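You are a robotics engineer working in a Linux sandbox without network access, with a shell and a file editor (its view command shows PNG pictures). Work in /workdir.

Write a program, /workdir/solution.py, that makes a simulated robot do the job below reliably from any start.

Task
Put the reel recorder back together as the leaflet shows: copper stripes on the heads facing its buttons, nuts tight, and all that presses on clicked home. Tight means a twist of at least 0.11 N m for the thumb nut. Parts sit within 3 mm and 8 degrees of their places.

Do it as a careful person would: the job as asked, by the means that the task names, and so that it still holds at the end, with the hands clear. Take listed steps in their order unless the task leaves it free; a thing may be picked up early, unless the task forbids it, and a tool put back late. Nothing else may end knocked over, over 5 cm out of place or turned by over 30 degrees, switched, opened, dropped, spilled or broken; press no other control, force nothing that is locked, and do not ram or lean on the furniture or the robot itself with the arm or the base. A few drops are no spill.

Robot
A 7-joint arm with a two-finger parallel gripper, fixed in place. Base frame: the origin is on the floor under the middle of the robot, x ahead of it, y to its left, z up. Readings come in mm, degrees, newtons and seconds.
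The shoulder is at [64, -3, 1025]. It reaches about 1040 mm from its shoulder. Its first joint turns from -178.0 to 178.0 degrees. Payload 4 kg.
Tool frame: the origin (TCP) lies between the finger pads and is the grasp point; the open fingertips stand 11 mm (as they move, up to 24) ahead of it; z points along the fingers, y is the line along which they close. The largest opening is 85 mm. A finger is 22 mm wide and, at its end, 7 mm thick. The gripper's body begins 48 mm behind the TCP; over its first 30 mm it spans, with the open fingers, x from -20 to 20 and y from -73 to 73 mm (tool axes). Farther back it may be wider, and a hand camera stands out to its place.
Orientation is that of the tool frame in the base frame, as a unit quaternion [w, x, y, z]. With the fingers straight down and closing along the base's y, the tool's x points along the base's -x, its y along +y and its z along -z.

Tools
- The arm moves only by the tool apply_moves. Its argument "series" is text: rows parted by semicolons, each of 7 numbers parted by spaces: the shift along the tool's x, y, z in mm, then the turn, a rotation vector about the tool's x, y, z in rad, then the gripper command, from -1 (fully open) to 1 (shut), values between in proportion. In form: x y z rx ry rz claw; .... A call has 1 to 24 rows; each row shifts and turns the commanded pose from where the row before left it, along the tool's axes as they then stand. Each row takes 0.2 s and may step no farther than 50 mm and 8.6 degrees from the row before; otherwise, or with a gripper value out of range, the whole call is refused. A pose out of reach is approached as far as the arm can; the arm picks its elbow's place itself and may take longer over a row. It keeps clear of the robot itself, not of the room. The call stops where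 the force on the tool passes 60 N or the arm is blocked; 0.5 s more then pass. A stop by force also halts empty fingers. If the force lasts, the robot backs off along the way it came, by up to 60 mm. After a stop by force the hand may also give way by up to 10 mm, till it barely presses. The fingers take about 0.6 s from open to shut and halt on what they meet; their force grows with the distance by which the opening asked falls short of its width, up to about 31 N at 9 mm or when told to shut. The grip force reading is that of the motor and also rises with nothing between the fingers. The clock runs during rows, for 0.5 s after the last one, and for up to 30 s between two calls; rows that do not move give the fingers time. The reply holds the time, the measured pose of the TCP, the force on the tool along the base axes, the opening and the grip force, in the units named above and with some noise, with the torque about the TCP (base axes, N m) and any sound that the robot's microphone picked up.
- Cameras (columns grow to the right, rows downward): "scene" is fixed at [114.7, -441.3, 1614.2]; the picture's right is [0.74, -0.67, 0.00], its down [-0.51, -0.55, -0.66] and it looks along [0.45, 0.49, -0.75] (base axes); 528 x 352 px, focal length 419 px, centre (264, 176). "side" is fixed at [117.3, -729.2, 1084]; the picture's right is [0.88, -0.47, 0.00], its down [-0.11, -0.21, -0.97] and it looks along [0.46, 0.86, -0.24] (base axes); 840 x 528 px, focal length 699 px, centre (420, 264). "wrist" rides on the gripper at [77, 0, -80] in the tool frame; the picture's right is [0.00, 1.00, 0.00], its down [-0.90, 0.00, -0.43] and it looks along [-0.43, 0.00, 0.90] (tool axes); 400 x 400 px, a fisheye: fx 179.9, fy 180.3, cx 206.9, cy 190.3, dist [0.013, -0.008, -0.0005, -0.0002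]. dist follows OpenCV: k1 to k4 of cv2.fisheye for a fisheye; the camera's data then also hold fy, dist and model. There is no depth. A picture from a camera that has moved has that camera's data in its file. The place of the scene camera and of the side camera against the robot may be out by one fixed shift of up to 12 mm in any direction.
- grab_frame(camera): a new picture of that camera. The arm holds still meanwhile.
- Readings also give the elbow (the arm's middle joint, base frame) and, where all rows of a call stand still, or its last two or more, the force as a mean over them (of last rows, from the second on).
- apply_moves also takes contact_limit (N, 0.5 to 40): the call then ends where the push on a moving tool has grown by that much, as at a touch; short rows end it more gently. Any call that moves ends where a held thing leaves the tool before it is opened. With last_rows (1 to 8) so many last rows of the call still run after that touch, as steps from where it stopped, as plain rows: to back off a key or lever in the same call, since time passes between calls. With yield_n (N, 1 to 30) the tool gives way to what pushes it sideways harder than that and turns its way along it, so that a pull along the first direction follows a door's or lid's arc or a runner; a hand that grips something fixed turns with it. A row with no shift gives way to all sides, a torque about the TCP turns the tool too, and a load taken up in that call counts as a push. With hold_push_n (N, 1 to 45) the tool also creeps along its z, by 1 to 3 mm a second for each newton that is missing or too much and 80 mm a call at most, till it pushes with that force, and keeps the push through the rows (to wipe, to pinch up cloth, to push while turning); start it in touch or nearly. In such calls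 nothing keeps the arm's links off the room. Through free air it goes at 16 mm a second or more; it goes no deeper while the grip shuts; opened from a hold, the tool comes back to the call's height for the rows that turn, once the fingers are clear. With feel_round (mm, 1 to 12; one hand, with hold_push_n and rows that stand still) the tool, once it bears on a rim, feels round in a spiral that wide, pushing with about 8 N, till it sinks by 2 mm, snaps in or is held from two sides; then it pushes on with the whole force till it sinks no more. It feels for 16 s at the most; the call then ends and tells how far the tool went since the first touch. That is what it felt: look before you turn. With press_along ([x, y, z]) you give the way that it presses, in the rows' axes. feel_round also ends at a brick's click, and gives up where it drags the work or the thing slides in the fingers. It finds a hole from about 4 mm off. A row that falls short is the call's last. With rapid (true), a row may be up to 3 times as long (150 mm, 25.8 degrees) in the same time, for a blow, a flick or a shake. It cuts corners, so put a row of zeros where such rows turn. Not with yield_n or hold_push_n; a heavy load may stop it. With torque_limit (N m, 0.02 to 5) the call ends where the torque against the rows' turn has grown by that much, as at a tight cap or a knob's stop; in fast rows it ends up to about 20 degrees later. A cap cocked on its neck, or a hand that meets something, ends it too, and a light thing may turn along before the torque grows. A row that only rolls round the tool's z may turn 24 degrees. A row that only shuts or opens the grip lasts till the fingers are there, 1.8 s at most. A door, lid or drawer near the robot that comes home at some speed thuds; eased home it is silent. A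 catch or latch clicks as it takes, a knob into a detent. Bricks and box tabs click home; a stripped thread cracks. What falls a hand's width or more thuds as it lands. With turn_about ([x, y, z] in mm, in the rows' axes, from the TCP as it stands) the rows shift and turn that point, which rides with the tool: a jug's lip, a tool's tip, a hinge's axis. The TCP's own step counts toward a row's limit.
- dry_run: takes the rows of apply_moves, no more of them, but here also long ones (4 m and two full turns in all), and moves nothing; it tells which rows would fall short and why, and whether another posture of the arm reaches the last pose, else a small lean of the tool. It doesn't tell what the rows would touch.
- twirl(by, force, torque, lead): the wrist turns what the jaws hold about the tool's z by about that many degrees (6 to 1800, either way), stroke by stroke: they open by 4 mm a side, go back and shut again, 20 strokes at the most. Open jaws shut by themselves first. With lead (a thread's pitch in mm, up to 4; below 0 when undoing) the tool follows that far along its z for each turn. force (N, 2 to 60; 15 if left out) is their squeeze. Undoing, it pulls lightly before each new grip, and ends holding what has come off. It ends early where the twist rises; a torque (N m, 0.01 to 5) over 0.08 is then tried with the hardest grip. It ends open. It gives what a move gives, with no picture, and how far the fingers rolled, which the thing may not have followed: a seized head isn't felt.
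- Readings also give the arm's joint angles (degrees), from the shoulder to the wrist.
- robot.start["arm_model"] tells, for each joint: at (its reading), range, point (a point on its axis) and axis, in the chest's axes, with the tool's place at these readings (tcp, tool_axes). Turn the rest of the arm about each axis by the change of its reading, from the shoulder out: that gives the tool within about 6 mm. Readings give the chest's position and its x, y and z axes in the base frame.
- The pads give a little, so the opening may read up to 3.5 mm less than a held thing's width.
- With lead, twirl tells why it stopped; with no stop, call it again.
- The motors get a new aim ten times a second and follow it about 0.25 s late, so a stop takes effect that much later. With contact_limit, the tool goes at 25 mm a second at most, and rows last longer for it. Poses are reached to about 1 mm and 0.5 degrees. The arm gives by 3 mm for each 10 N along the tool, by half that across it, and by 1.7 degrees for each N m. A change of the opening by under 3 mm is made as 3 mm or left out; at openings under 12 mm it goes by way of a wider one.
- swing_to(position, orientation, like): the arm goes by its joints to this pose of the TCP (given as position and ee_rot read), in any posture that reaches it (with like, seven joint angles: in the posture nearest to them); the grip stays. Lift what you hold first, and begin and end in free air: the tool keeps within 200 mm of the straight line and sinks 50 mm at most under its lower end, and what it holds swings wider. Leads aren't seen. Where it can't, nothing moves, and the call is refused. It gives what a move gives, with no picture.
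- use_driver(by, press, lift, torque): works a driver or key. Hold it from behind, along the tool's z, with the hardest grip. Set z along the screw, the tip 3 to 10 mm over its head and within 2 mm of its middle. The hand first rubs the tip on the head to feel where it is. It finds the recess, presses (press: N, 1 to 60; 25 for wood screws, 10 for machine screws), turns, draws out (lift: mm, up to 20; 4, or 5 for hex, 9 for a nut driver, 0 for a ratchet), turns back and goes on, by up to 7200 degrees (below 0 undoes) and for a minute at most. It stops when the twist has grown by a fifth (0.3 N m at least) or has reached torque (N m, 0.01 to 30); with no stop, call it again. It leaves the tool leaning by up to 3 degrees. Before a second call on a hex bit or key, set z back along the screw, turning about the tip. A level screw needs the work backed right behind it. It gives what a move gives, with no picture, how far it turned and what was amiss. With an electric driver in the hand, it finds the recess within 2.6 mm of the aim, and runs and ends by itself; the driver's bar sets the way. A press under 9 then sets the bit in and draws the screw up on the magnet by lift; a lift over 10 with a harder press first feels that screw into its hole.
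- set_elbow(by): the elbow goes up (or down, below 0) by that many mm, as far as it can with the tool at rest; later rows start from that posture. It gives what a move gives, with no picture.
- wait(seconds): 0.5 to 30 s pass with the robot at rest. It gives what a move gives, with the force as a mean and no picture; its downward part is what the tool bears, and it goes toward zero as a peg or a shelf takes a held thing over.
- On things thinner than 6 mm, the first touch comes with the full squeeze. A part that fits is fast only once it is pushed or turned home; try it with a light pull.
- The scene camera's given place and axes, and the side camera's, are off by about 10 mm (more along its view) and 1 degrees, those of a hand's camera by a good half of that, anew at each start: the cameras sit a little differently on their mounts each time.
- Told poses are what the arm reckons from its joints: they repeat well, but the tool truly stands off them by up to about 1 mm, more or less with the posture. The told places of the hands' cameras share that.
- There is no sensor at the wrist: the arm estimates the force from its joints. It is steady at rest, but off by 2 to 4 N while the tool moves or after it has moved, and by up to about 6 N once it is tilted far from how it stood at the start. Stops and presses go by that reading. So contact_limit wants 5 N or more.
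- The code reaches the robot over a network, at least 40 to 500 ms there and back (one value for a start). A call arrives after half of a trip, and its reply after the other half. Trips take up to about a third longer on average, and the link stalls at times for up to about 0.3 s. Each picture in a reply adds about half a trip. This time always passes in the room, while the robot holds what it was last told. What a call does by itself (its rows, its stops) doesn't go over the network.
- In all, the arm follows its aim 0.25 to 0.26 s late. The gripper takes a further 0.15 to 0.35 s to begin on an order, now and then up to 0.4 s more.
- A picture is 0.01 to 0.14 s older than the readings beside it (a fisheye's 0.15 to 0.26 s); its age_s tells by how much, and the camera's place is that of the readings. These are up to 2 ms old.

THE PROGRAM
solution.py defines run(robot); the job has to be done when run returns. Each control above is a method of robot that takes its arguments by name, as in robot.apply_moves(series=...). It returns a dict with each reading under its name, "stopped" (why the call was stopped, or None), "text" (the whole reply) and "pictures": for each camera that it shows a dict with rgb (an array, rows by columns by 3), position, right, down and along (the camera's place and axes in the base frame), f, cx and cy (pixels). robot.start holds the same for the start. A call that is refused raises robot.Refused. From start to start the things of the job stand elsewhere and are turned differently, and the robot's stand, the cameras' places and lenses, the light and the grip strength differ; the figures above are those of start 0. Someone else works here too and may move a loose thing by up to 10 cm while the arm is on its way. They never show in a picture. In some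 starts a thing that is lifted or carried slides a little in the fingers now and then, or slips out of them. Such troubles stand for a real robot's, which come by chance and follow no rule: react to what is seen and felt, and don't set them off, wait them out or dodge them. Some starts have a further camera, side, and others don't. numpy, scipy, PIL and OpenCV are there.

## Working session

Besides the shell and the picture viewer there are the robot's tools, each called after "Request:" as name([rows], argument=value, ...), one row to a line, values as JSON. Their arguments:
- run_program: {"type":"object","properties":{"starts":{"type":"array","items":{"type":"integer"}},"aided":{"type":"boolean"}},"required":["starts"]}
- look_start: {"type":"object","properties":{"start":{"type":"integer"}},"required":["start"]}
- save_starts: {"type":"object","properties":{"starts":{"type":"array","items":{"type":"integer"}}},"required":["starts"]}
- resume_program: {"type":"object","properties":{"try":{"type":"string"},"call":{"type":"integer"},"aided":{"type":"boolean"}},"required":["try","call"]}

Start 0 reads:
t: 0.0
position: [248.4, 282.9, 1126.2]
ee_rot: [0.001, 0.001, 1.0, 0.001]
ft_force: [0.0, 0.0, 0.0]
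torque: [0.0, 0.0, 0.0]
gripper_width: 85.2
grasp_force: 0.0
joint angles: [56.0, 3.4, -0.1, 88.2, 0.0, 88.2, 123.8]
elbow: [79.0, 17.9, 1445.0]
chest position: [-0.1, -0.1, 1024.7]
chest axes: [[1.0, -0.0004, 0.0], [0.0004, 1.0, 0.0], [0.0, 0.0, 1.0]]
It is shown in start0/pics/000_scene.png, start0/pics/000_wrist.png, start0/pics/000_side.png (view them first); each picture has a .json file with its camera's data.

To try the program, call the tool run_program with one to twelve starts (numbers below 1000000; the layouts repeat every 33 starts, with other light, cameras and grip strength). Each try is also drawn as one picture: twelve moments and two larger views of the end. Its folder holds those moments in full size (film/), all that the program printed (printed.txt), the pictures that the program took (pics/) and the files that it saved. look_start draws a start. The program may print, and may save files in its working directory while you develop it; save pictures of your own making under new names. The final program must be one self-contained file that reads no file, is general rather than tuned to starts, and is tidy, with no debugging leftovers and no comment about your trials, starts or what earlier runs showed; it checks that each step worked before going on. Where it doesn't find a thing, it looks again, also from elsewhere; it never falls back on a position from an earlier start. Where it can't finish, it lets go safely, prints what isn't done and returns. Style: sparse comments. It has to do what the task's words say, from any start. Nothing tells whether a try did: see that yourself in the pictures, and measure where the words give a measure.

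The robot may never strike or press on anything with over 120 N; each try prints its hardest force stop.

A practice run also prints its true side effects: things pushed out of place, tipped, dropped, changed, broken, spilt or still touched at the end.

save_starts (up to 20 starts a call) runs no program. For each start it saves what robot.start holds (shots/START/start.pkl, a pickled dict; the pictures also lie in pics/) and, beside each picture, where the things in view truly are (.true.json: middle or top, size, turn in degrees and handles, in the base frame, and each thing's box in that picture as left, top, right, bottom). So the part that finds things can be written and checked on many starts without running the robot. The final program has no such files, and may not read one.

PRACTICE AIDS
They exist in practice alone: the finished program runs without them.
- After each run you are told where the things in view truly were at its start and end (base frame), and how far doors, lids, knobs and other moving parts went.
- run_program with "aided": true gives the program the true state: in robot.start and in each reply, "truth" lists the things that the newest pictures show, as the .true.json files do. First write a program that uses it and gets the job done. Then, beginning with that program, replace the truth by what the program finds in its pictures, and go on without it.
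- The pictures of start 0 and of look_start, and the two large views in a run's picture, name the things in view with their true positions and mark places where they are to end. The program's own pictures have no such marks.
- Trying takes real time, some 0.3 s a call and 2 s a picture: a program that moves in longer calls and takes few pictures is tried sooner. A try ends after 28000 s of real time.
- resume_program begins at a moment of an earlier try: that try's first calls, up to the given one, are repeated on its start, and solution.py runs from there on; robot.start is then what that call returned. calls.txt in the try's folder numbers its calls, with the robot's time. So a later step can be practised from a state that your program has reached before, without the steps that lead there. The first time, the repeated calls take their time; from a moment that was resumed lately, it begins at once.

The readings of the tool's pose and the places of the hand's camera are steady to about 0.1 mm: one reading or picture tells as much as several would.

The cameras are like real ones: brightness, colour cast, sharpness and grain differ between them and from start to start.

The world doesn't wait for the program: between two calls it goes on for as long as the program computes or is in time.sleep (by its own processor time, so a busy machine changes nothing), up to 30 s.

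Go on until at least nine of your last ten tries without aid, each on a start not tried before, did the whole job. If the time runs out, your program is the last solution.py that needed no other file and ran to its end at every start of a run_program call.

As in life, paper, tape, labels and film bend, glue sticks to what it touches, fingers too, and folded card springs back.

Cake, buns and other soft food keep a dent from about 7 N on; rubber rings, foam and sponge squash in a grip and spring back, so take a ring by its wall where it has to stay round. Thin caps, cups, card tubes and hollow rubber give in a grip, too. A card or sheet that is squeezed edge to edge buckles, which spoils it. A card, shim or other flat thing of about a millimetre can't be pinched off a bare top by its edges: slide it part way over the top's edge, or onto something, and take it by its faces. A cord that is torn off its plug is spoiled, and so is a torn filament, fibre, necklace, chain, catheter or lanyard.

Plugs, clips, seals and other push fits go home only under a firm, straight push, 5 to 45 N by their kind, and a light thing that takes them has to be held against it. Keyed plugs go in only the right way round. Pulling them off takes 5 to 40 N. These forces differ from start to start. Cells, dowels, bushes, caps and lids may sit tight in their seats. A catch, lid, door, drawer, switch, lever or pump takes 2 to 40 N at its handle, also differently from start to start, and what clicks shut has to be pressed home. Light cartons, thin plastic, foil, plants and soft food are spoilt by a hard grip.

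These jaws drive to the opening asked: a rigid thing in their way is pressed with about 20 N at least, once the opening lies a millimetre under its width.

```bash
cd /workdir; ls -laR . | head -50; cat start0/pics/*.json; nproc; free -g; python3 -V; pip list 2>/dev/null
```

```text
.:
total 16
drwxr-xr-x  4 agent agent 4096 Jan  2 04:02 .
drwxr-xr-x 22 root  root  4096 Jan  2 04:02 ..
drwxr-xr-x  2 agent agent 4096 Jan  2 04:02 pics
drwxr-xr-x  3 agent agent 4096 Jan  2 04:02 start0

./pics:
total 8
drwxr-xr-x 2 agent agent 4096 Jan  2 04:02 .
drwxr-xr-x 4 agent agent 4096 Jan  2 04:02 ..

./start0:
total 12
drwxr-xr-x 3 agent agent 4096 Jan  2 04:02 .
drwxr-xr-x 4 agent agent 4096 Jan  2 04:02 ..
drwxr-xr-x 2 agent agent 4096 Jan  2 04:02 pics

./start0/pics:
total 1248
drwxr-xr-x 2 agent agent   4096 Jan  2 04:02 .
drwxr-xr-x 3 agent agent   4096 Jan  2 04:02 ..
-rw-r--r-- 1 agent agent    197 Jan  1  1970 000_scene.json
-rw-r--r-- 1 agent agent 350789 Jan  1  1970 000_scene.png
-rw-r--r-- 1 agent agent    196 Jan  1  1970 000_side.json
-rw-r--r-- 1 agent agent 685687 Jan  1  1970 000_side.png
-rw-r--r-- 1 agent agent    269 Jan  1  1970 000_wrist.json
-rw-r--r-- 1 agent agent 215001 Jan  1  1970 000_wrist.png
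{"position": [114.7, -441.3, 1614.2], "right": [0.7392, -0.6735, 0.0], "down": [-0.5053, -0.5545, -0.6612], "along": [0.4454, 0.4888, -0.7502], "f": 418.6, "cx": 264.0, "cy": 176.0, "age_s": 0.075}{"position": [117.3, -729.2, 1084.0], "right": [0.8819, -0.4714, 0.0], "down": [-0.114, -0.2134, -0.9703], "along": [0.4574, 0.8557, -0.2419], "f": 699.2, "cx": 420.0, "cy": 264.0, "age_s": 0.086}{"position": [172.4, 281.9, 1206.4], "right": [0.0016, 1.0, 0.0013], "down": [0.9023, -0.0021, 0.4309], "along": [0.4309, 0.0005, -0.9023], "f": 179.9, "cx": 206.9, "cy": 190.3, "fy": 180.3, "dist": [0.013, -0.008, -0.0005, -0.0002], "model": "fisheye", "age_s": 0.185}2
               total        used        free      shared  buff/cache   available
Mem:               3           0           3           0           0           3
Swap:              0           0           0
Python 3.13.15
```

View /workdir/start0/pics/000_scene.png

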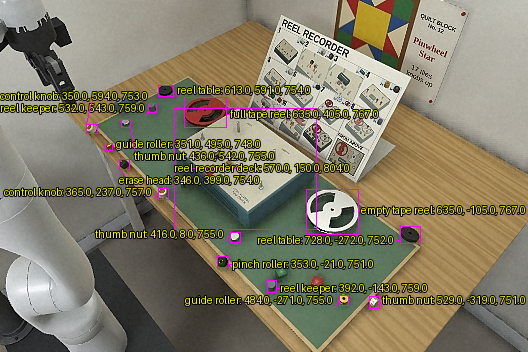

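View /workdir/start0/pics/000_wrist.png

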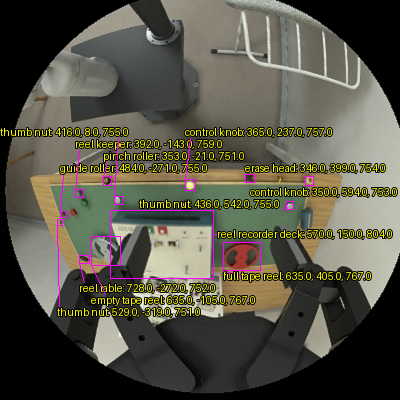

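View /workdir/start0/pics/000_side.png

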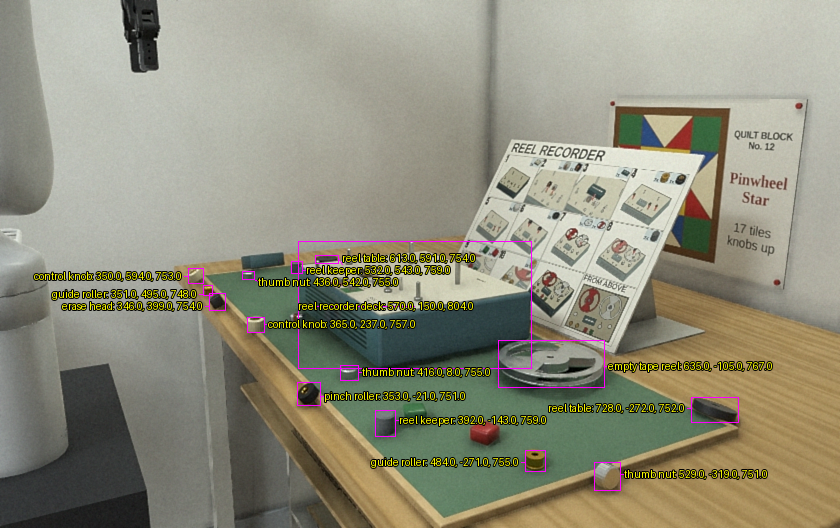

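Request:
save_starts(starts=[0,1,2,3,4,5,6,7,8,9,10,11,12,13,14,15,16,17,18,19])

```text
shots/0: start.pkl, pics/000_scene.true.json, pics/000_wrist.true.json, pics/000_side.true.json
shots/1: start.pkl, pics/000_scene.true.json, pics/000_wrist.true.json, pics/000_side.true.json
shots/2: start.pkl, pics/000_scene.true.json, pics/000_wrist.true.json, pics/000_side.true.json
shots/3: start.pkl, pics/000_scene.true.json, pics/000_wrist.true.json, pics/000_side.true.json
shots/4: start.pkl, pics/000_scene.true.json, pics/000_wrist.true.json, pics/000_side.true.json
shots/5: start.pkl, pics/000_scene.true.json, pics/000_wrist.true.json, pics/000_side.true.json
shots/6: start.pkl, pics/000_scene.true.json, pics/000_wrist.true.json, pics/000_side.true.json
shots/7: start.pkl, pics/000_scene.true.json, pics/000_wrist.true.json, pics/000_side.true.json
shots/8: start.pkl, pics/000_scene.true.json, pics/000_wrist.true.json, pics/000_side.true.json
shots/9: start.pkl, pics/000_scene.true.json, pics/000_wrist.true.json, pics/000_side.true.json
shots/10: start.pkl, pics/000_scene.true.json, pics/000_wrist.true.json, pics/000_side.true.json
shots/11: start.pkl, pics/000_scene.true.json, pics/000_wrist.true.json, pics/000_side.true.json
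shots/12: start.pkl, pics/000_scene.true.json, pics/000_wrist.true.json, pics/000_side.true.json
shots/13: start.pkl, pics/000_scene.true.json, pics/000_wrist.true.json, pics/000_side.true.json
shots/14: start.pkl, pics/000_scene.true.json, pics/000_wrist.true.json, pics/000_side.true.json
shots/15: start.pkl, pics/000_scene.true.json, pics/000_wrist.true.json, pics/000_side.true.json
shots/16: start.pkl, pics/000_scene.true.json, pics/000_wrist.true.json, pics/000_side.true.json
shots/17: start.pkl, pics/000_scene.true.json, pics/000_wrist.true.json, pics/000_side.true.json
shots/18: start.pkl, pics/000_scene.true.json, pics/000_wrist.true.json, pics/000_side.true.json
shots/19: start.pkl, pics/000_scene.true.json, pics/000_wrist.true.json, pics/000_side.true.json
```

```bash
cd /workdir; ls -R shots | head -40; python3 -c "
import numpy, scipy, cv2, PIL
print(numpy.__version__, scipy.__version__, cv2.__version__, PIL.__version__)"; python3 -c "import matplotlib; print(matplotlib.__version__)"; python3 -c "import sklearn"; python3 -c "import torch"; which gcc g++ cc
```

```text
shots:
0
1
10
11
12
13
14
15
16
17
18
19
2
3
4
5
6
7
8
9

shots/0:
pics
start.pkl

shots/0/pics:
000_scene.json
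000_scene.png
000_scene.true.json
000_side.json
000_side.png
000_side.true.json
000_wrist.json
000_wrist.png
000_wrist.true.json

shots/1:
pics
start.pkl
2.3.5 1.16.1 4.12.0 12.3.0Traceback (most recent call last):
  File "<string>", line 1, in <module>
    import matplotlib; print(matplotlib.__version__)
    ^^^^^^^^^^^^^^^^^
ModuleNotFoundError: No module named 'matplotlib'
Traceback (most recent call last):
  File "<string>", line 1, in <module>
    import sklearn
ModuleNotFoundError: No module named 'sklearn'
Traceback (most recent call last):
  File "<string>", line 1, in <module>
    import torch
ModuleNotFoundError: No module named 'torch'
which: no gcc in (/usr/local/sbin:/usr/local/bin:/usr/sbin:/usr/bin:/sbin:/bin)
which: no g++ in (/usr/local/sbin:/usr/local/bin:/usr/sbin:/usr/bin:/sbin:/bin)
which: no cc in (/usr/local/sbin:/usr/local/bin:/usr/sbin:/usr/bin:/sbin:/bin)
```

```bash
cd /workdir; cat shots/0/pics/000_scene.true.json; echo; python3 -c "
import pickle
s=pickle.load(open('shots/0/start.pkl','rb'))
for k,v in s.items():
    if k=='pictures':
        for c,p in v.items():
            print(c,{a:(b.shape if hasattr(b,'shape') else b) for a,b in p.items()})
    else: print(k,v)
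"
```

```text
{"time_s": 0.0, "things": [{"name": "reel recorder deck", "centre": [570.0, 150.0, 804.0], "size": [300.0, 235.0, 111.0], "yaw": -90.0, "tilt": 0, "foot_top_z": [749.0, 860.0], "box": [174, 108, 316, 229]}, {"name": "reel table", "centre": [613.0, 591.0, 754.0], "size": [46.0, 44.0, 10.0], "yaw": -72.0, "tilt": 0, "foot_top_z": [749.0, 759.0], "box": [158, 85, 173, 96]}, {"name": "full tape reel", "centre": [635.0, 405.0, 767.0], "size": [127.0, 124.0, 12.0], "yaw": -90.0, "tilt": 0, "foot_top_z": [761.0, 773.0], "box": [184, 97, 226, 127]}, {"name": "guide roller", "centre": [351.0, 495.0, 748.0], "size": [18.0, 18.0, 12.0], "yaw": 88.0, "tilt": 90, "foot_top_z": [737.0, 760.0], "box": [105, 143, 112, 150]}, {"name": "reel table", "centre": [728.0, -272.0, 752.0], "size": [46.0, 44.0, 10.0], "yaw": 59.0, "tilt": 18, "foot_top_z": [737.0, 766.0], "box": [400, 226, 420, 243]}, {"name": "empty tape reel", "centre": [635.0, -105.0, 767.0], "size": [127.0, 124.0, 12.0], "yaw": -90.0, "tilt": 0, "foot_top_z": [761.0, 773.0], "box": [306, 189, 358, 234]}, {"name": "guide roller", "centre": [484.0, -271.0, 755.0], "size": [18.0, 18.0, 12.0], "yaw": 7.0, "tilt": 0, "foot_top_z": [749.0, 761.0], "box": [339, 295, 348, 305]}, {"name": "pinch roller", "centre": [353.0, -21.0, 751.0], "size": [24.0, 24.0, 12.0], "yaw": 109.0, "tilt": 36, "foot_top_z": [737.0, 765.0], "box": [217, 256, 228, 267]}, {"name": "reel keeper", "centre": [532.0, 543.0, 759.0], "size": [20.0, 20.0, 20.0], "yaw": -143.0, "tilt": 0, "foot_top_z": [749.0, 769.0], "box": [148, 103, 156, 112]}, {"name": "control knob", "centre": [350.0, 594.0, 753.0], "size": [24.0, 24.0, 17.0], "yaw": 0.0, "tilt": 28, "foot_top_z": [740.0, 766.0], "box": [86, 124, 97, 133]}, {"name": "reel keeper", "centre": [392.0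, -143.0, 759.0], "size": [20.0, 20.0, 20.0], "yaw": -166.0, "tilt": 0, "foot_top_z": [749.0, 769.0], "box": [267, 280, 276, 292]}, {"name": "control knob", "centre": [365.0, 237.0, 757.0], "size": [24.0, 24.0, 17.0], "yaw": -92.0, "tilt": 0, "foot_top_z": [749.0, 766.0], "box": [158, 188, 168, 199]}, {"name": "thumb nut", "centre": [436.0, 542.0, 755.0], "size": [22.0, 22.0, 12.0], "yaw": 73.0, "tilt": 0, "foot_top_z": [749.0, 761.0], "box": [121, 119, 130, 127]}, {"name": "thumb nut", "centre": [529.0, -319.0, 751.0], "size": [22.0, 22.0, 12.0], "yaw": -166.0, "tilt": 85, "foot_top_z": [736.0, 765.0], "box": [369, 296, 379, 308]}, {"name": "thumb nut", "centre": [416.0, 8.0, 755.0], "size": [22.0, 22.0, 12.0], "yaw": 37.0, "tilt": 0, "foot_top_z": [749.0, 761.0], "box": [230, 232, 240, 242]}, {"name": "erase head", "centre": [346.0, 399.0, 754.0], "size": [20.0, 18.0, 20.0], "yaw": 166.0, "tilt": 28, "foot_top_z": [740.0, 767.0], "box": [119, 159, 129, 169]}]}
stopped None
text t: 0.0
position: [248.4, 282.9, 1126.2]
ee_rot: [0.001, 0.001, 1.0, 0.001]
ft_force: [0.0, 0.0, 0.0]
torque: [0.0, 0.0, 0.0]
gripper_width: 85.2
grasp_force: 0.0
joint angles: [56.0, 3.4, -0.1, 88.2, 0.0, 88.2, 123.8]
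elbow: [79.0, 17.9, 1445.0]
chest position: [-0.1, -0.1, 1024.7]
chest axes: [[1.0, -0.0004, 0.0], [0.0004, 1.0, 0.0], [0.0, 0.0, 1.0]]
t 0.0
position [248.4, 282.9, 1126.2]
ee_rot [0.001, 0.001, 1.0, 0.001]
ft_force [0.0, 0.0, 0.0]
torque [0.0, 0.0, 0.0]
gripper_width 85.2
grasp_force 0.0
joint angles [56.0, 3.4, -0.1, 88.2, 0.0, 88.2, 123.8]
elbow [79.0, 17.9, 1445.0]
chest position [-0.1, -0.1, 1024.7]
chest axes [[1.0, -0.0004, 0.0], [0.0004, 1.0, 0.0], [0.0, 0.0, 1.0]]
scene {'position': (3,), 'right': (3,), 'down': (3,), 'along': (3,), 'f': 418.6, 'cx': 264.0, 'cy': 176.0, 'age_s': 0.075, 'rgb': (352, 528, 3)}
wrist {'position': (3,), 'right': (3,), 'down': (3,), 'along': (3,), 'f': 179.9, 'cx': 206.9, 'cy': 190.3, 'fy': 180.3, 'dist': (4,), 'model': 'fisheye', 'age_s': 0.185, 'rgb': (400, 400, 3)}
side {'position': (3,), 'right': (3,), 'down': (3,), 'along': (3,), 'f': 699.2, 'cx': 420.0, 'cy': 264.0, 'age_s': 0.086, 'rgb': (528, 840, 3)}
arm_model {'at': [56.04, 3.44, -0.09, 88.24, 0.01, 88.22, 123.8], 'range': [[-175.0, 175.0], [-126.0, 126.0], [-175.0, 175.0], [2.0, 145.0], [-175.0, 175.0], [-117.0, 117.0], [-175.0, 175.0]], 'point': [[60.0, 0.0, -128.4], [64.5, -3.0, 0.0], [76.8, 3.9, 210.0], [78.6, 17.9, 420.0], [189.4, 194.5, 413.9], [248.2, 282.5, 410.8], [248.3, 282.8, 243.3]], 'axis': [[0.0, 0.0, 1.0], [-0.8294, 0.5587, 0.0], [-0.0336, -0.0498, -0.9982], [-0.8303, 0.5573, 0.0001], [-0.5571, -0.83, 0.0293], [-0.8303, 0.5573, -0.0001], [-0.001, -0.0014, 1.0]], 'slides': [False, False, False, False, False, False, False], 'tcp': [248.4, 283.0, 101.3], 'tool_axes': [[-1.0, 0.0012, -0.001], [0.0012, 1.0, 0.0014], [0.001, 0.0014, -1.0]]}
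```

View /workdir/shots/0/pics/000_side.png

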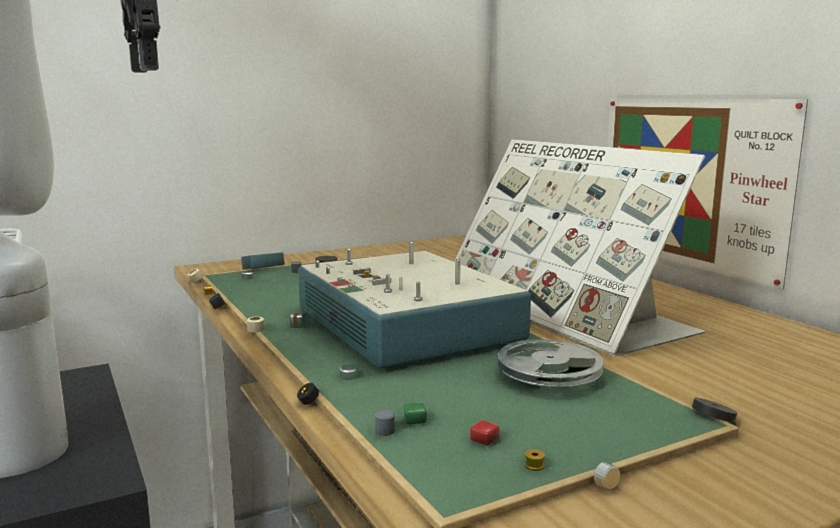

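```bash
cd /workdir; cat > survey.py <<'E'
import json,glob,sys,os
for s in range(int(sys.argv[1]),int(sys.argv[2])):
    seen={}
    for c in ['scene','wrist','side']:
        f=f'shots/{s}/pics/000_{c}.true.json'
        if not os.path.exists(f): continue
        for t in json.load(open(f))['things']:
            seen[(t['name'],tuple(t['centre']) if 'centre' in t else None)]=t
    print('== start',s, [c for c in ['scene','wrist','side'] if os.path.exists(f'shots/{s}/pics/000_{c}.png')])
    for k in sorted(seen):
        t=seen[k]; print('   ',t['name'],t.get('centre'),t.get('size'),t.get('yaw'),t.get('tilt'),t.get('foot_top_z'), {a:b for a,b in t.items() if a not in('name','centre','size','yaw','tilt','foot_top_z','box')} or '')
E
python3 survey.py 0 4
```

```text
== start 0 ['scene', 'wrist', 'side']
    control knob [350.0, 594.0, 753.0] [24.0, 24.0, 17.0] 0.0 28 [740.0, 766.0] 
    control knob [365.0, 237.0, 757.0] [24.0, 24.0, 17.0] -92.0 0 [749.0, 766.0] 
    empty tape reel [635.0, -105.0, 767.0] [127.0, 124.0, 12.0] -90.0 0 [761.0, 773.0] 
    erase head [346.0, 399.0, 754.0] [20.0, 18.0, 20.0] 166.0 28 [740.0, 767.0] 
    full tape reel [635.0, 405.0, 767.0] [127.0, 124.0, 12.0] -90.0 0 [761.0, 773.0] 
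    guide roller [351.0, 495.0, 748.0] [18.0, 18.0, 12.0] 88.0 90 [737.0, 760.0] 
    guide roller [484.0, -271.0, 755.0] [18.0, 18.0, 12.0] 7.0 0 [749.0, 761.0] 
    pinch roller [353.0, -21.0, 751.0] [24.0, 24.0, 12.0] 109.0 36 [737.0, 765.0] 
    reel keeper [392.0, -143.0, 759.0] [20.0, 20.0, 20.0] -166.0 0 [749.0, 769.0] 
    reel keeper [532.0, 543.0, 759.0] [20.0, 20.0, 20.0] -143.0 0 [749.0, 769.0] 
    reel recorder deck [570.0, 150.0, 804.0] [300.0, 235.0, 111.0] -90.0 0 [749.0, 860.0] 
    reel table [613.0, 591.0, 754.0] [46.0, 44.0, 10.0] -72.0 0 [749.0, 759.0] 
    reel table [728.0, -272.0, 752.0] [46.0, 44.0, 10.0] 59.0 18 [737.0, 766.0] 
    thumb nut [416.0, 8.0, 755.0] [22.0, 22.0, 12.0] 37.0 0 [749.0, 761.0] 
    thumb nut [436.0, 542.0, 755.0] [22.0, 22.0, 12.0] 73.0 0 [749.0, 761.0] 
    thumb nut [529.0, -319.0, 751.0] [22.0, 22.0, 12.0] -166.0 85 [736.0, 765.0] 
== start 1 ['scene', 'wrist', 'side']
    control knob [251.0, 580.0, 753.0] [24.0, 24.0, 17.0] 8.0 27 [739.0, 767.0] 
    control knob [252.0, 492.0, 753.0] [24.0, 24.0, 17.0] -84.0 29 [739.0, 767.0] 
    empty tape reel [539.0, -104.0, 767.0] [127.0, 124.0, 12.0] -90.0 0 [761.0, 773.0] 
    erase head [292.0, 150.0, 759.0] [20.0, 18.0, 20.0] 117.0 0 [749.0, 769.0] 
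    full tape reel [537.0, 406.0, 767.0] [127.0, 124.0, 12.0] -90.0 0 [761.0, 773.0] 
    guide roller [297.0, 530.0, 755.0] [18.0, 18.0, 12.0] 178.0 0 [749.0, 761.0] 
    guide roller [310.0, -232.0, 755.0] [18.0, 18.0, 12.0] 174.0 0 [749.0, 761.0] 
    pinch roller [439.0, -77.0, 755.0] [24.0, 24.0, 12.0] -48.0 0 [749.0, 761.0] 
    reel keeper [362.0, -94.0, 759.0] [20.0, 20.0, 20.0] 80.0 0 [749.0, 769.0] 
    reel keeper [449.0, 593.0, 759.0] [20.0, 20.0, 20.0] 108.0 0 [749.0, 769.0] 
    reel recorder deck [473.0, 150.0, 804.0] [300.0, 235.0, 111.0] -90.0 0 [749.0, 860.0] 
    reel table [524.0, 504.0, 754.0] [46.0, 44.0, 10.0] -54.0 0 [749.0, 759.0] 
    reel table [545.0, -319.0, 751.0] [46.0, 44.0, 10.0] 22.0 16 [738.0, 764.0] 
    thumb nut [250.0, -117.0, 751.0] [22.0, 22.0, 12.0] 86.0 85 [736.0, 765.0] 
    thumb nut [400.0, 330.0, 755.0] [22.0, 22.0, 12.0] 109.0 0 [749.0, 761.0] 
    thumb nut [468.0, -276.0, 755.0] [22.0, 22.0, 12.0] 114.0 0 [749.0, 761.0] 
== start 2 ['scene', 'wrist', 'side']
    control knob [529.0, 311.0, 757.0] [24.0, 24.0, 17.0] -42.0 0 [749.0, 766.0] 
    control knob [564.0, 471.0, 757.0] [24.0, 24.0, 17.0] -54.0 0 [749.0, 766.0] 
    empty tape reel [736.0, -136.0, 767.0] [127.0, 124.0, 12.0] -90.0 0 [761.0, 773.0] 
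    erase head [607.0, 555.0, 759.0] [20.0, 18.0, 20.0] 84.0 0 [749.0, 769.0] 
    full tape reel [738.0, 374.0, 767.0] [127.0, 124.0, 12.0] -90.0 0 [761.0, 773.0] 
    guide roller [448.0, -102.0, 748.0] [18.0, 18.0, 12.0] 83.0 90 [737.0, 760.0] 
    guide roller [550.0, 533.0, 755.0] [18.0, 18.0, 12.0] 64.0 0 [749.0, 761.0] 
    pinch roller [451.0, -25.0, 751.0] [24.0, 24.0, 12.0] -176.0 26 [740.0, 762.0] 
    reel keeper [484.0, 500.0, 759.0] [20.0, 20.0, 20.0] -52.0 0 [749.0, 769.0] 
    reel keeper [487.0, -245.0, 759.0] [20.0, 20.0, 20.0] 58.0 0 [749.0, 769.0] 
    reel recorder deck [672.0, 119.0, 804.0] [300.0, 235.0, 111.0] -90.0 0 [749.0, 860.0] 
    reel table [705.0, -314.0, 754.0] [46.0, 44.0, 10.0] -107.0 0 [749.0, 759.0] 
    reel table [712.0, 554.0, 754.0] [46.0, 44.0, 10.0] 135.0 0 [749.0, 759.0] 
    thumb nut [449.0, 419.0, 751.0] [22.0, 22.0, 12.0] -90.0 90 [736.0, 766.0] 
    thumb nut [574.0, -331.0, 755.0] [22.0, 22.0, 12.0] 125.0 0 [749.0, 761.0] 
    thumb nut [646.0, -116.0, 755.0] [22.0, 22.0, 12.0] 6.0 0 [749.0, 761.0] 
== start 3 ['scene', 'wrist', 'side']
    control knob [294.0, 477.0, 757.0] [24.0, 24.0, 17.0] 94.0 0 [749.0, 766.0] 
    control knob [391.0, 296.0, 757.0] [24.0, 24.0, 17.0] -126.0 0 [749.0, 766.0] 
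    empty tape reel [544.0, -140.0, 767.0] [127.0, 124.0, 12.0] -90.0 0 [761.0, 773.0] 
    erase head [437.0, 510.0, 759.0] [20.0, 18.0, 20.0] -179.0 0 [749.0, 769.0] 
    full tape reel [543.0, 370.0, 767.0] [127.0, 124.0, 12.0] -90.0 0 [761.0, 773.0] 
    guide roller [246.0, -20.0, 746.0] [18.0, 18.0, 12.0] 123.0 0 [740.0, 752.0] 
    guide roller [283.0, 418.0, 755.0] [18.0, 18.0, 12.0] 41.0 0 [749.0, 761.0] 
    pinch roller [370.0, -234.0, 755.0] [24.0, 24.0, 12.0] -76.0 0 [749.0, 761.0] 
    reel keeper [366.0, -193.0, 759.0] [20.0, 20.0, 20.0] 153.0 0 [749.0, 769.0] 
    reel keeper [370.0, 547.0, 759.0] [20.0, 20.0, 20.0] -30.0 0 [749.0, 769.0] 
    reel recorder deck [478.0, 115.0, 804.0] [300.0, 235.0, 111.0] -90.0 0 [749.0, 860.0] 
    reel table [607.0, -202.0, 754.0] [46.0, 44.0, 10.0] -147.0 0 [749.0, 759.0] 
    reel table [629.0, 545.0, 754.0] [46.0, 44.0, 10.0] 156.0 24 [737.0, 770.0] 
    thumb nut [333.0, 124.0, 755.0] [22.0, 22.0, 12.0] -47.0 0 [749.0, 761.0] 
    thumb nut [446.0, 344.0, 755.0] [22.0, 22.0, 12.0] -95.0 0 [749.0, 761.0] 
    thumb nut [473.0, -332.0, 755.0] [22.0, 22.0, 12.0] -14.0 0 [749.0, 761.0] 
```

Request:
save_starts(starts=[20,21,22,23,24,25,26,27,28,29,30,31,32,33,34,35,66,67])

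```text
shots/20: start.pkl, pics/000_scene.true.json, pics/000_wrist.true.json, pics/000_side.true.json
shots/21: start.pkl, pics/000_scene.true.json, pics/000_wrist.true.json, pics/000_side.true.json
shots/22: start.pkl, pics/000_scene.true.json, pics/000_wrist.true.json, pics/000_side.true.json
shots/23: start.pkl, pics/000_scene.true.json, pics/000_wrist.true.json, pics/000_side.true.json
shots/24: start.pkl, pics/000_scene.true.json, pics/000_wrist.true.json, pics/000_side.true.json
shots/25: start.pkl, pics/000_scene.true.json, pics/000_wrist.true.json, pics/000_side.true.json
shots/26: start.pkl, pics/000_scene.true.json, pics/000_wrist.true.json, pics/000_side.true.json
shots/27: start.pkl, pics/000_scene.true.json, pics/000_wrist.true.json, pics/000_side.true.json
shots/28: start.pkl, pics/000_scene.true.json, pics/000_wrist.true.json, pics/000_side.true.json
shots/29: start.pkl, pics/000_scene.true.json, pics/000_wrist.true.json, pics/000_side.true.json
shots/30: start.pkl, pics/000_scene.true.json, pics/000_wrist.true.json, pics/000_side.true.json
shots/31: start.pkl, pics/000_scene.true.json, pics/000_wrist.true.json, pics/000_side.true.json
shots/32: start.pkl, pics/000_scene.true.json, pics/000_wrist.true.json, pics/000_side.true.json
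shots/33: start.pkl, pics/000_scene.true.json, pics/000_wrist.true.json, pics/000_side.true.json
shots/34: start.pkl, pics/000_scene.true.json, pics/000_wrist.true.json, pics/000_side.true.json
shots/35: start.pkl, pics/000_scene.true.json, pics/000_wrist.true.json, pics/000_side.true.json
shots/66: start.pkl, pics/000_scene.true.json, pics/000_wrist.true.json, pics/000_side.true.json
shots/67: start.pkl, pics/000_scene.true.json, pics/000_wrist.true.json, pics/000_side.true.json
```

```bash
cd /workdir; cat > survey2.py <<'E'
import json,glob,sys,os
for s in list(range(36))+[66,67]:
    seen={}
    if not os.path.exists(f'shots/{s}'): continue
    for c in ['scene','wrist','side']:
        f=f'shots/{s}/pics/000_{c}.true.json'
        if not os.path.exists(f): continue
        for t in json.load(open(f))['things']:
            seen[(t['name'],tuple(t['centre']) if 'centre' in t else None)]=t
    deck=[t for t in seen.values() if 'deck' in t['name']][0]
    print('== start',s, 'side' if os.path.exists(f'shots/{s}/pics/000_side.png') else '-', len(seen), 'deck',deck['centre'],deck['yaw'], [ (t['name'][:5],t['centre'][0]-deck['centre'][0],t['centre'][1]-deck['centre'][1]) for t in seen.values() if 'tape' in t['name']])
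    print('      ', '; '.join(f"{t['name']} ({t['centre'][0]-deck['centre'][0]:.0f},{t['centre'][1]-deck['centre'][1]:.0f},{t['centre'][2]-deck['centre'][2]+55:.0f}) t{t['tilt']}" for k,t in sorted(seen.items()) if t['tilt']>2 or t['foot_top_z'][0]<deck['foot_top_z'][0]-2))
E
python3 survey2.py
```

```text
== start 0 side 16 deck [570.0, 150.0, 804.0] -90.0 [('full ', 65.0, 255.0), ('empty', 65.0, -255.0)]
       control knob (-220,444,4) t28; erase head (-224,249,5) t28; guide roller (-219,345,-1) t90; pinch roller (-217,-171,2) t36; reel table (158,-422,3) t18; thumb nut (-41,-469,2) t85
== start 1 side 16 deck [473.0, 150.0, 804.0] -90.0 [('full ', 64.0, 256.0), ('empty', 66.0, -254.0)]
       control knob (-222,430,4) t27; control knob (-221,342,4) t29; reel table (72,-469,2) t16; thumb nut (-223,-267,2) t85
== start 2 side 16 deck [672.0, 119.0, 804.0] -90.0 [('full ', 66.0, 255.0), ('empty', 64.0, -255.0)]
       guide roller (-224,-221,-1) t90; pinch roller (-221,-144,2) t26; thumb nut (-223,300,2) t90
== start 3 side 16 deck [478.0, 115.0, 804.0] -90.0 [('full ', 65.0, 255.0), ('empty', 66.0, -255.0)]
       guide roller (-232,-135,-3) t0; reel table (151,430,5) t24
== start 4 side 16 deck [570.0, 100.0, 804.0] -90.0 [('full ', 65.0, 255.0), ('empty', 65.0, -255.0)]
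       reel table (42,473,2) t15; reel table (248,-348,-4) t0
== start 5 side 16 deck [420.0, 0.0, 804.0] -90.0 [('full ', 65.0, 255.0), ('empty', 65.0, -255.0)]
       control knob (-220,130,4) t28; guide roller (-223,187,-3) t0; guide roller (-221,-141,-3) t0; reel keeper (-224,365,1) t0; thumb nut (-2,475,-3) t0
== start 6 side 16 deck [424.0, 9.0, 804.0] -90.0 [('full ', 67.0, 254.0), ('empty', 63.0, -256.0)]
       reel keeper (-220,353,1) t87; reel table (22,465,3) t19; reel table (107,-476,1) t14; thumb nut (-57,-482,-3) t0
== start 7 side 16 deck [420.0, 100.0, 804.0] -90.0 [('full ', 65.0, 255.0), ('empty', 65.0, -255.0)]
       control knob (-221,253,4) t27; reel keeper (-2,474,1) t0
== start 8 side 16 deck [420.0, 0.0, 804.0] -90.0 [('full ', 65.0, 255.0), ('empty', 65.0, -255.0)]
       reel table (220,310,-4) t0; thumb nut (-222,303,2) t85
== start 9 side 16 deck [555.0, 27.0, 804.0] -90.0 [('full ', 80.0, 278.0), ('empty', 80.0, -232.0)]
       reel table (293,-281,-4) t0; thumb nut (-77,502,-3) t0
== start 10 side 16 deck [427.0, 30.0, 804.0] -91.0 [('full ', 68.0, 254.0), ('empty', 63.0, -256.0)]
       erase head (-228,105,0) t90; reel table (156,-431,2) t16; thumb nut (-65,491,-3) t0
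== start 11 side 16 deck [420.0, 0.0, 804.0] -90.0 [('full ', 65.0, 255.0), ('empty', 65.0, -255.0)]
       guide roller (-25,-476,-3) t0; reel keeper (-145,476,1) t0; reel table (155,-386,3) t20; thumb nut (-82,472,-3) t0
== start 12 side 16 deck [520.0, 150.0, 804.0] -90.0 [('full ', 65.0, 255.0), ('empty', 65.0, -255.0)]
       reel keeper (-69,476,1) t0
== start 13 side 16 deck [420.0, 0.0, 804.0] -90.0 [('full ', 65.0, 255.0), ('empty', 65.0, -255.0)]
       guide roller (-226,203,-1) t90; pinch roller (-220,-215,2) t27
== start 14 side 16 deck [573.0, 177.0, 804.0] -90.0 [('full ', 67.0, 255.0), ('empty', 63.0, -255.0)]
       guide roller (-223,213,-3) t0; thumb nut (-223,147,-3) t0
== start 15 side 16 deck [450.0, 159.0, 804.0] 177.0 [('full ', 135.0, 223.0), ('empty', 130.0, -287.0)]
       
== start 16 side 16 deck [478.0, 98.0, 804.0] 92.0 [('full ', 107.0, 257.0), ('empty', 107.0, -253.0)]
       reel keeper (-180,286,1) t87; reel table (195,404,4) t22
== start 17 side 16 deck [429.0, 174.0, 804.0] -91.0 [('full ', 67.0, 254.0), ('empty', 62.0, -256.0)]
       
== start 18 side 16 deck [469.0, 118.0, 804.0] 92.0 [('full ', 166.0, 237.0), ('empty', 166.0, -273.0)]
       control knob (-26,453,4) t28; thumb nut (52,-496,-3) t0
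== start 19 side 16 deck [620.0, 150.0, 804.0] -90.0 [('full ', 65.0, 255.0), ('empty', 65.0, -255.0)]
       reel keeper (-222,282,1) t0; reel table (166,256,1) t14
== start 20 side 16 deck [482.0, 90.0, 804.0] 88.0 [('full ', 103.0, 265.0), ('empty', 103.0, -245.0)]
       control knob (-33,488,-1) t0; guide roller (43,489,-3) t0; reel keeper (-185,337,1) t87; reel table (106,-464,2) t15
== start 21 side 16 deck [520.0, 100.0, 804.0] -90.0 [('full ', 65.0, 255.0), ('empty', 65.0, -255.0)]
       reel table (165,-259,1) t14; reel table (190,462,-4) t0
== start 22 side 16 deck [520.0, 50.0, 804.0] -90.0 [('full ', 65.0, 255.0), ('empty', 65.0, -255.0)]
       reel keeper (-157,-482,1) t90; thumb nut (-223,333,-3) t0
== start 23 side 16 deck [470.0, 100.0, 804.0] -90.0 [('full ', 65.0, 255.0), ('empty', 65.0, -255.0)]
       pinch roller (-223,-320,2) t90; thumb nut (-223,263,-3) t0
== start 24 side 16 deck [400.0, -269.0, 804.0] -136.0 [('full ', 228.0, 132.0), ('empty', -137.0, -225.0)]
       reel table (-252,-416,2) t16; reel table (390,277,2) t15; thumb nut (230,456,-3) t0
== start 25 side 16 deck [520.0, 150.0, 804.0] -90.0 [('full ', 65.0, 255.0), ('empty', 65.0, -255.0)]
       control knob (-27,476,3) t90; reel keeper (-223,377,1) t0; reel table (163,345,2) t15; reel table (166,-426,1) t14
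== start 26 side 16 deck [477.0, 37.0, 804.0] -90.0 [('full ', 66.0, 255.0), ('empty', 65.0, -255.0)]
       control knob (-234,205,3) t90; control knob (-228,438,-1) t0; pinch roller (-223,-279,-3) t0
== start 27 side 16 deck [520.0, 150.0, 804.0] -90.0 [('full ', 65.0, 255.0), ('empty', 65.0, -255.0)]
       control knob (-221,328,4) t29; guide roller (-18,-475,-3) t0; reel table (152,-442,5) t24
== start 28 side 16 deck [521.0, 65.0, 804.0] -91.0 [('full ', 68.0, 254.0), ('empty', 61.0, -256.0)]
       control knob (-179,483,3) t90; reel table (158,322,4) t22; thumb nut (-87,467,2) t40
== start 29 side 16 deck [516.0, 91.0, 804.0] -91.0 [('full ', 67.0, 254.0), ('empty', 62.0, -256.0)]
       control knob (-21,488,-1) t0; reel table (154,-428,3) t17; reel table (170,431,1) t14; thumb nut (-214,267,3) t40
== start 30 side 16 deck [443.0, 34.0, 804.0] 13.0 [('full ', 92.0, 271.0), ('empty', 92.0, -239.0)]
       guide roller (-192,239,-3) t0; reel table (189,-430,2) t16; thumb nut (-105,495,-3) t0
== start 31 side 16 deck [520.0, 250.0, 804.0] -90.0 [('full ', 65.0, 255.0), ('empty', 65.0, -255.0)]
       reel table (162,-367,2) t16
== start 32 side 16 deck [440.0, 127.0, 804.0] -7.0 [('full ', 95.0, 228.0), ('empty', 95.0, -282.0)]
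       control knob (-48,451,-1) t0; erase head (-141,449,1) t0
== start 33 side 16 deck [570.0, 150.0, 804.0] -90.0 [('full ', 65.0, 255.0), ('empty', 65.0, -255.0)]
       control knob (-220,444,4) t28; erase head (-224,249,5) t28; guide roller (-219,345,-1) t90; pinch roller (-217,-171,2) t36; reel table (158,-422,3) t18; thumb nut (-41,-469,2) t85
== start 34 side 16 deck [473.0, 150.0, 804.0] -90.0 [('full ', 64.0, 256.0), ('empty', 66.0, -254.0)]
       control knob (-222,430,4) t27; control knob (-221,342,4) t29; reel table (72,-469,2) t16; thumb nut (-223,-267,2) t85
== start 35 side 16 deck [672.0, 119.0, 804.0] -90.0 [('full ', 66.0, 255.0), ('empty', 64.0, -255.0)]
       guide roller (-224,-221,-1) t90; pinch roller (-221,-144,2) t26; thumb nut (-222,300,2) t90
== start 66 side 16 deck [570.0, 150.0, 804.0] -90.0 [('full ', 65.0, 255.0), ('empty', 65.0, -255.0)]
       control knob (-220,444,4) t28; erase head (-224,249,5) t28; guide roller (-219,345,-1) t90; pinch roller (-217,-171,2) t36; reel table (158,-422,3) t18; thumb nut (-41,-469,2) t85
== start 67 side 16 deck [473.0, 151.0, 804.0] -90.0 [('full ', 64.0, 255.0), ('empty', 66.0, -255.0)]
       control knob (-222,429,4) t27; control knob (-221,341,4) t29; reel table (72,-470,2) t16; thumb nut (-223,-268,2) t85
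```

```bash
cd /workdir; mkdir -p v; python3 -c "
from PIL import Image
ims=[Image.open(f'shots/{s}/pics/000_scene.png') for s in [5,9,15,16,24,30]]
W=Image.new('RGB',(528*3,352*2))
for i,m in enumerate(ims): W.paste(m,((i%3)*528,(i//3)*352))
W.save('v/a.png')
m=Image.open('shots/5/pics/000_side.png'); print(m.size)
"
```

```text
(840, 528)
```

View /workdir/v/a.png

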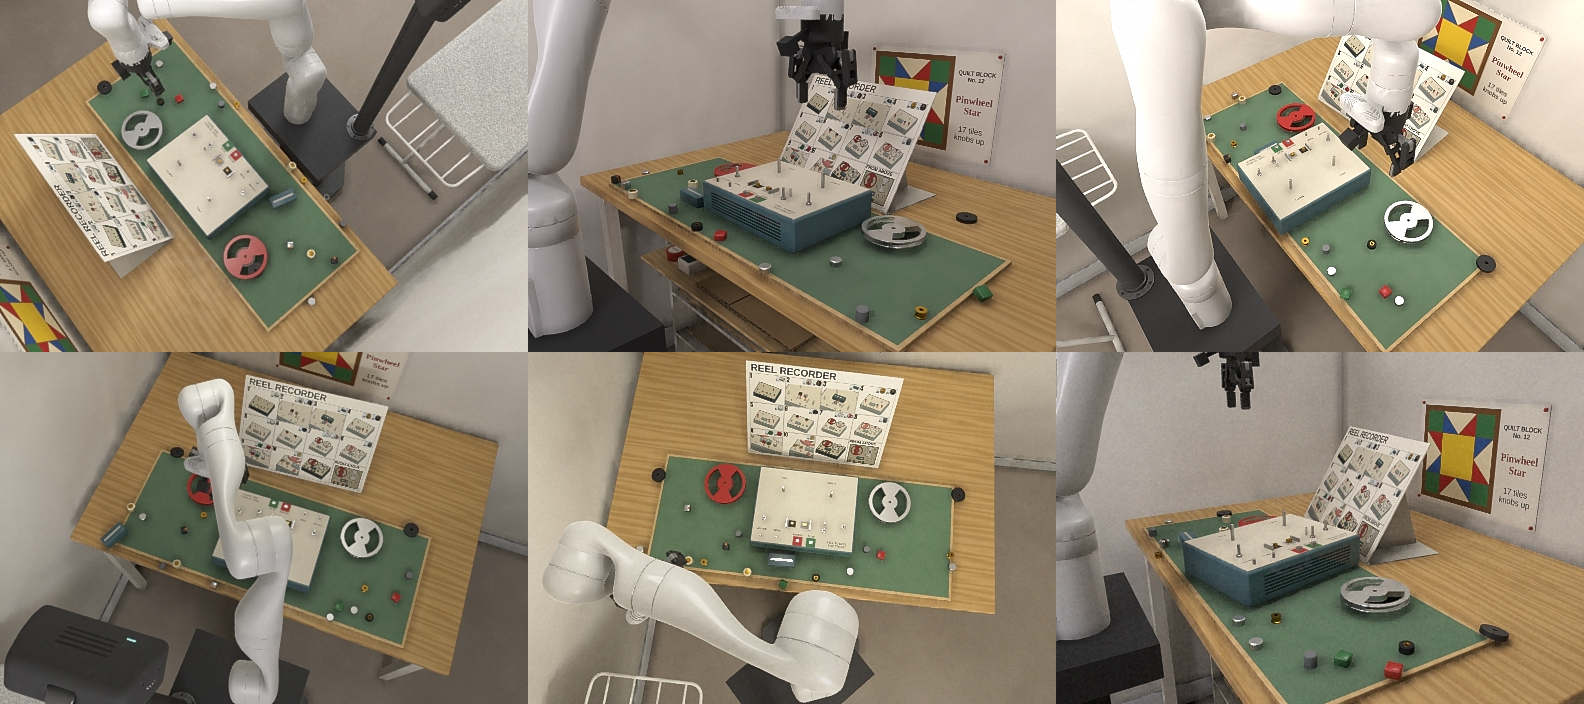

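```bash
cd /workdir; cat > tri.py <<'E'
import json,numpy as np
def ray(c,u,v):
    d=np.array(c['along'])+np.array(c['right'])*(u-c['cx'])/c['f']+np.array(c['down'])*(v-c['cy'])/c['f']
    return np.array(c['position']),d/np.linalg.norm(d)
def tri(rs):
    A=np.zeros((3,3));b=np.zeros(3)
    for o,d in rs:
        M=np.eye(3)-np.outer(d,d);A+=M;b+=M@o
    return np.linalg.solve(A,b)
a=json.load(open('shots/0/pics/000_scene.json'));b=json.load(open('shots/0/pics/000_side.json'))
for p,q in [((281,14),(511,140)),((419,73),(705,155)),((356,183),(615,355))]:
    print(tri([ray(a,*p),ray(b,*q)]))
E
python3 tri.py
```

```text
[943.19343444 410.24863722 992.16104543]
[ 969.02905143  -41.72640056 1001.72739948]
[803.27149046 -49.79131827 725.41155012]
```

```bash
cd /workdir; cat > base.py <<'E'
import numpy as np, pickle, os
from scipy.spatial.transform import Rotation as Rot

def quat_R(q):
    return Rot.from_quat([q[1],q[2],q[3],q[0]]).as_matrix()
def R_quat(R):
    q=Rot.from_matrix(R).as_quat(); return [float(q[3]),float(q[0]),float(q[1]),float(q[2])]
def rz(a): return Rot.from_euler('z',a,degrees=True).as_matrix()
def ry(a): return Rot.from_euler('y',a,degrees=True).as_matrix()
def rx(a): return Rot.from_euler('x',a,degrees=True).as_matrix()
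DOWN=np.diag([-1.,1.,-1.])
CAM=np.array([77.,0,-80])
class Arm:
    def __init__(s,robot):
        s.r=robot; s.last=robot.start; s.claw=-1; s.n=0
    @property
    def p(s): return np.array(s.last['position'],float)
    @property
    def R(s): return quat_R(s.last['ee_rot'])
    def rows(s,p0,R0,p1,R1,step=45,turn=8):
        rv=Rot.from_matrix(R0.T@R1).as_rotvec()
        n=int(max(1,np.ceil(np.linalg.norm(p1-p0)/step),np.ceil(np.degrees(np.linalg.norm(rv))/turn)))
        out=[];R=R0
        for i in range(n):
            out.append(list(R.T@(p1-p0)/n)+list(rv/n)+[s.claw]); R=R@Rot.from_rotvec(rv/n).as_matrix()
        return out
    def send(s,rows,**k):
        for i in range(0,len(rows),24):
            s.last=s.r.apply_moves(series=';'.join(' '.join('%.5f'%v for v in r) for r in rows[i:i+24]),**k)
            if s.last['stopped']: print('STOP',s.last['stopped']); break
        return s.last
    def go(s,p,R=None,step=45,**k):
        R=s.R if R is None else R
        return s.send(s.rows(s.p,s.R,np.array(p,float),R,step),**k)
    def snap(s,name,cam='wrist'):
        r=s.r.grab_frame(camera=cam)
        pic=r['pictures'][cam]
        pickle.dump(dict(pic=pic,p=s.p,R=s.R,truth=r.get('truth')),open(name+'.pkl','wb'))
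        return pic
E
cat > e1.py <<'E'
def run(robot):
    a=Arm(robot)
    print(os.getcwd(), os.listdir('.'))
    r=a.go([450,200,1100]); print(r['text']); print(r.keys(), r['pictures'].keys())
    r=robot.grab_frame(camera='wrist'); print(r['text'], r.keys())
    a.snap('top0')
    for k,(x,y) in enumerate([(570,150),(500,150)]):
        a.go([x,y,960],DOWN); a.snap('deck%d'%k)
    R=ry(-40)@DOWN
    n=np.array([-0.82,0,0.57]); up=np.array([0.57,0,0.82])
    c=np.array([865,183,872.])
    k=0
    for v in [95,0,-70]:
        for u in [165,55,-55,-165]:
            cam=c+up*v+np.array([0,u,0])+n*175
            r=a.go(cam-R@CAM,R); print(cam-R@CAM, r['position'], r['joint angles'])
            a.snap('leaf%d'%k);k+=1
E
cat base.py e1.py > solution.py
```

```text
(no output)
```

Request:
run_program(starts=[0], aided=true)

```text
start 0: the program ran to its end; ended at 35 s after 31 calls; force stops 0; side effects: none; picture: runs/003_start0/film.png
truly, at the start (base frame, mm): reel recorder deck middle [570.0, 150.0, 804.0], turned -90.0 degrees; reel table middle [613.0, 591.0, 754.0], turned -72.0 degrees; full tape reel middle [635.0, 405.0, 767.0], turned -90.0 degrees; guide roller middle [351.0, 495.0, 748.0], turned 88.0 degrees; reel table middle [728.0, -272.0, 752.0], turned 59.0 degrees; empty tape reel middle [635.0, -105.0, 767.0], turned -90.0 degrees; guide roller middle [484.0, -271.0, 755.0], turned 7.0 degrees; pinch roller middle [353.0, -21.0, 751.0], turned 109.0 degrees; reel keeper middle [532.0, 543.0, 759.0], turned -143.0 degrees; control knob middle [350.0, 594.0, 753.0], turned 0.0 degrees; reel keeper middle [392.0, -143.0, 759.0], turned -166.0 degrees; control knob middle [365.0, 237.0, 757.0], turned -92.0 degrees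; thumb nut middle [436.0, 542.0, 755.0], turned 73.0 degrees; thumb nut middle [529.0, -319.0, 751.0], turned -166.0 degrees; thumb nut middle [416.0, 8.0, 755.0], turned 37.0 degrees; erase head middle [346.0, 399.0, 754.0], turned 166.0 degrees
truly, at the end (base frame, mm): reel recorder deck middle [570.0, 150.0, 804.0], turned -90.0 degrees; reel table middle [613.0, 591.0, 754.0], turned -72.0 degrees; full tape reel middle [635.0, 405.0, 767.0], turned -90.0 degrees; guide roller middle [351.0, 495.0, 748.0], turned 88.0 degrees; reel table middle [728.0, -272.0, 752.0], turned 59.0 degrees; empty tape reel middle [635.0, -105.0, 767.0], turned -90.0 degrees; guide roller middle [484.0, -271.0, 755.0], turned 7.0 degrees; pinch roller middle [353.0, -21.0, 751.0], turned 109.0 degrees; reel keeper middle [532.0, 543.0, 759.0], turned -143.0 degrees; control knob middle [350.0, 594.0, 753.0], turned 0.0 degrees; reel keeper middle [392.0, -143.0, 759.0], turned -166.0 degrees; control knob middle [365.0, 237.0, 757.0], turned -92.0 degrees; thumb nut middle [436.0, 542.0, 755.0], turned 73.0 degrees; thumb nut middle [529.0, -319.0, 751.0], turned -166.0 degrees; thumb nut middle [416.0, 8.0, 755.0], turned 37.0 degrees; erase head middle [346.0, 399.0, 754.0], turned 166.0 degrees
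/workdir/runs/003_start0 ['.link', 'solution.py', 'printed.txt', 'pics']
t: 2.4
position: [449.3, 201.0, 1099.8]
ee_rot: [0.001, 0.0, 1.0, 0.0]
ft_force: [0.9, -0.2, -1.1]
torque: [-0.02, -0.05, 0.09]
gripper_width: 85.2
grasp_force: 0.0
joint angles: [33.9, 17.0, 9.6, 76.4, -2.8, 86.8, 155.4]
elbow: [166.0, 65.2, 1427.2]
joints allow a turn about the tool's z of: [360.0, -20.0]
chest position: [-0.1, -0.1, 1024.7]
chest axes: [[1.0, 0.0, 0.0], [0.0, 1.0, 0.0], [0.0, 0.0, 1.0]]
dict_keys(['stopped', 'text', 't', 'position', 'ee_rot', 'ft_force', 'torque', 'gripper_width', 'grasp_force', 'joint angles', 'elbow', "joints allow a turn about the tool's z of", 'chest position', 'chest axes', 'truth', 'pictures']) dict_keys([])
taken dict_keys(['stopped', 'text', 'taken', 'truth', 'pictures'])
[ 886.0584309  348.        1037.8610905] [850.8, 331.6, 1030.1] [29.0, 68.6, 21.5, 2.2, -4.4, 76.5, 152.8]
[ 886.0584309  238.        1037.8610905] [885.8, 238.8, 1037.0] [24.8, 58.7, 19.7, 26.1, -4.8, 58.6, 161.1]
[ 886.0584309  128.        1037.8610905] [886.5, 127.8, 1038.5] [16.2, 50.6, 14.4, 43.2, -5.6, 47.1, 171.5]
[ 886.0584309   18.        1037.8610905] [885.2, 19.4, 1036.3] [0.0, 48.4, -4.4, 47.4, 6.1, 44.4, 175.4]
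[831.9084309 348.        959.9610905] [832.9, 345.8, 960.1] [32.6, 58.5, 5.3, 40.0, 20.4, 48.2, 139.5]
[831.9084309 238.        959.9610905] [831.5, 239.3, 960.4] [24.2, 49.8, 4.1, 58.5, 19.2, 35.8, 145.5]
[831.9084309 128.        959.9610905] [831.7, 127.7, 960.3] [12.1, 45.2, -0.5, 68.1, 17.3, 28.6, 155.3]
[831.9084309  18.        959.9610905] [832.4, 17.3, 959.6] [-5.8, 44.6, -14.6, 71.2, 24.5, 26.7, 161.0]
[792.0084309 348.        902.5610905] [793.3, 347.7, 901.6] [35.2, 55.8, 5.1, 57.2, 29.5, 36.3, 127.2]
[792.0084309 238.        902.5610905] [791.7, 237.1, 902.8] [25.4, 48.3, 3.2, 73.1, 31.8, 24.6, 130.8]
[792.0084309 128.        902.5610905] [791.2, 129.3, 902.9] [13.2, 44.3, -0.1, 82.0, 30.2, 16.4, 140.6]
[792.0084309  18.        902.5610905] [792.4, 15.6, 902.7] [-4.1, 43.5, -10.0, 84.7, 32.4, 14.2, 150.2]
```

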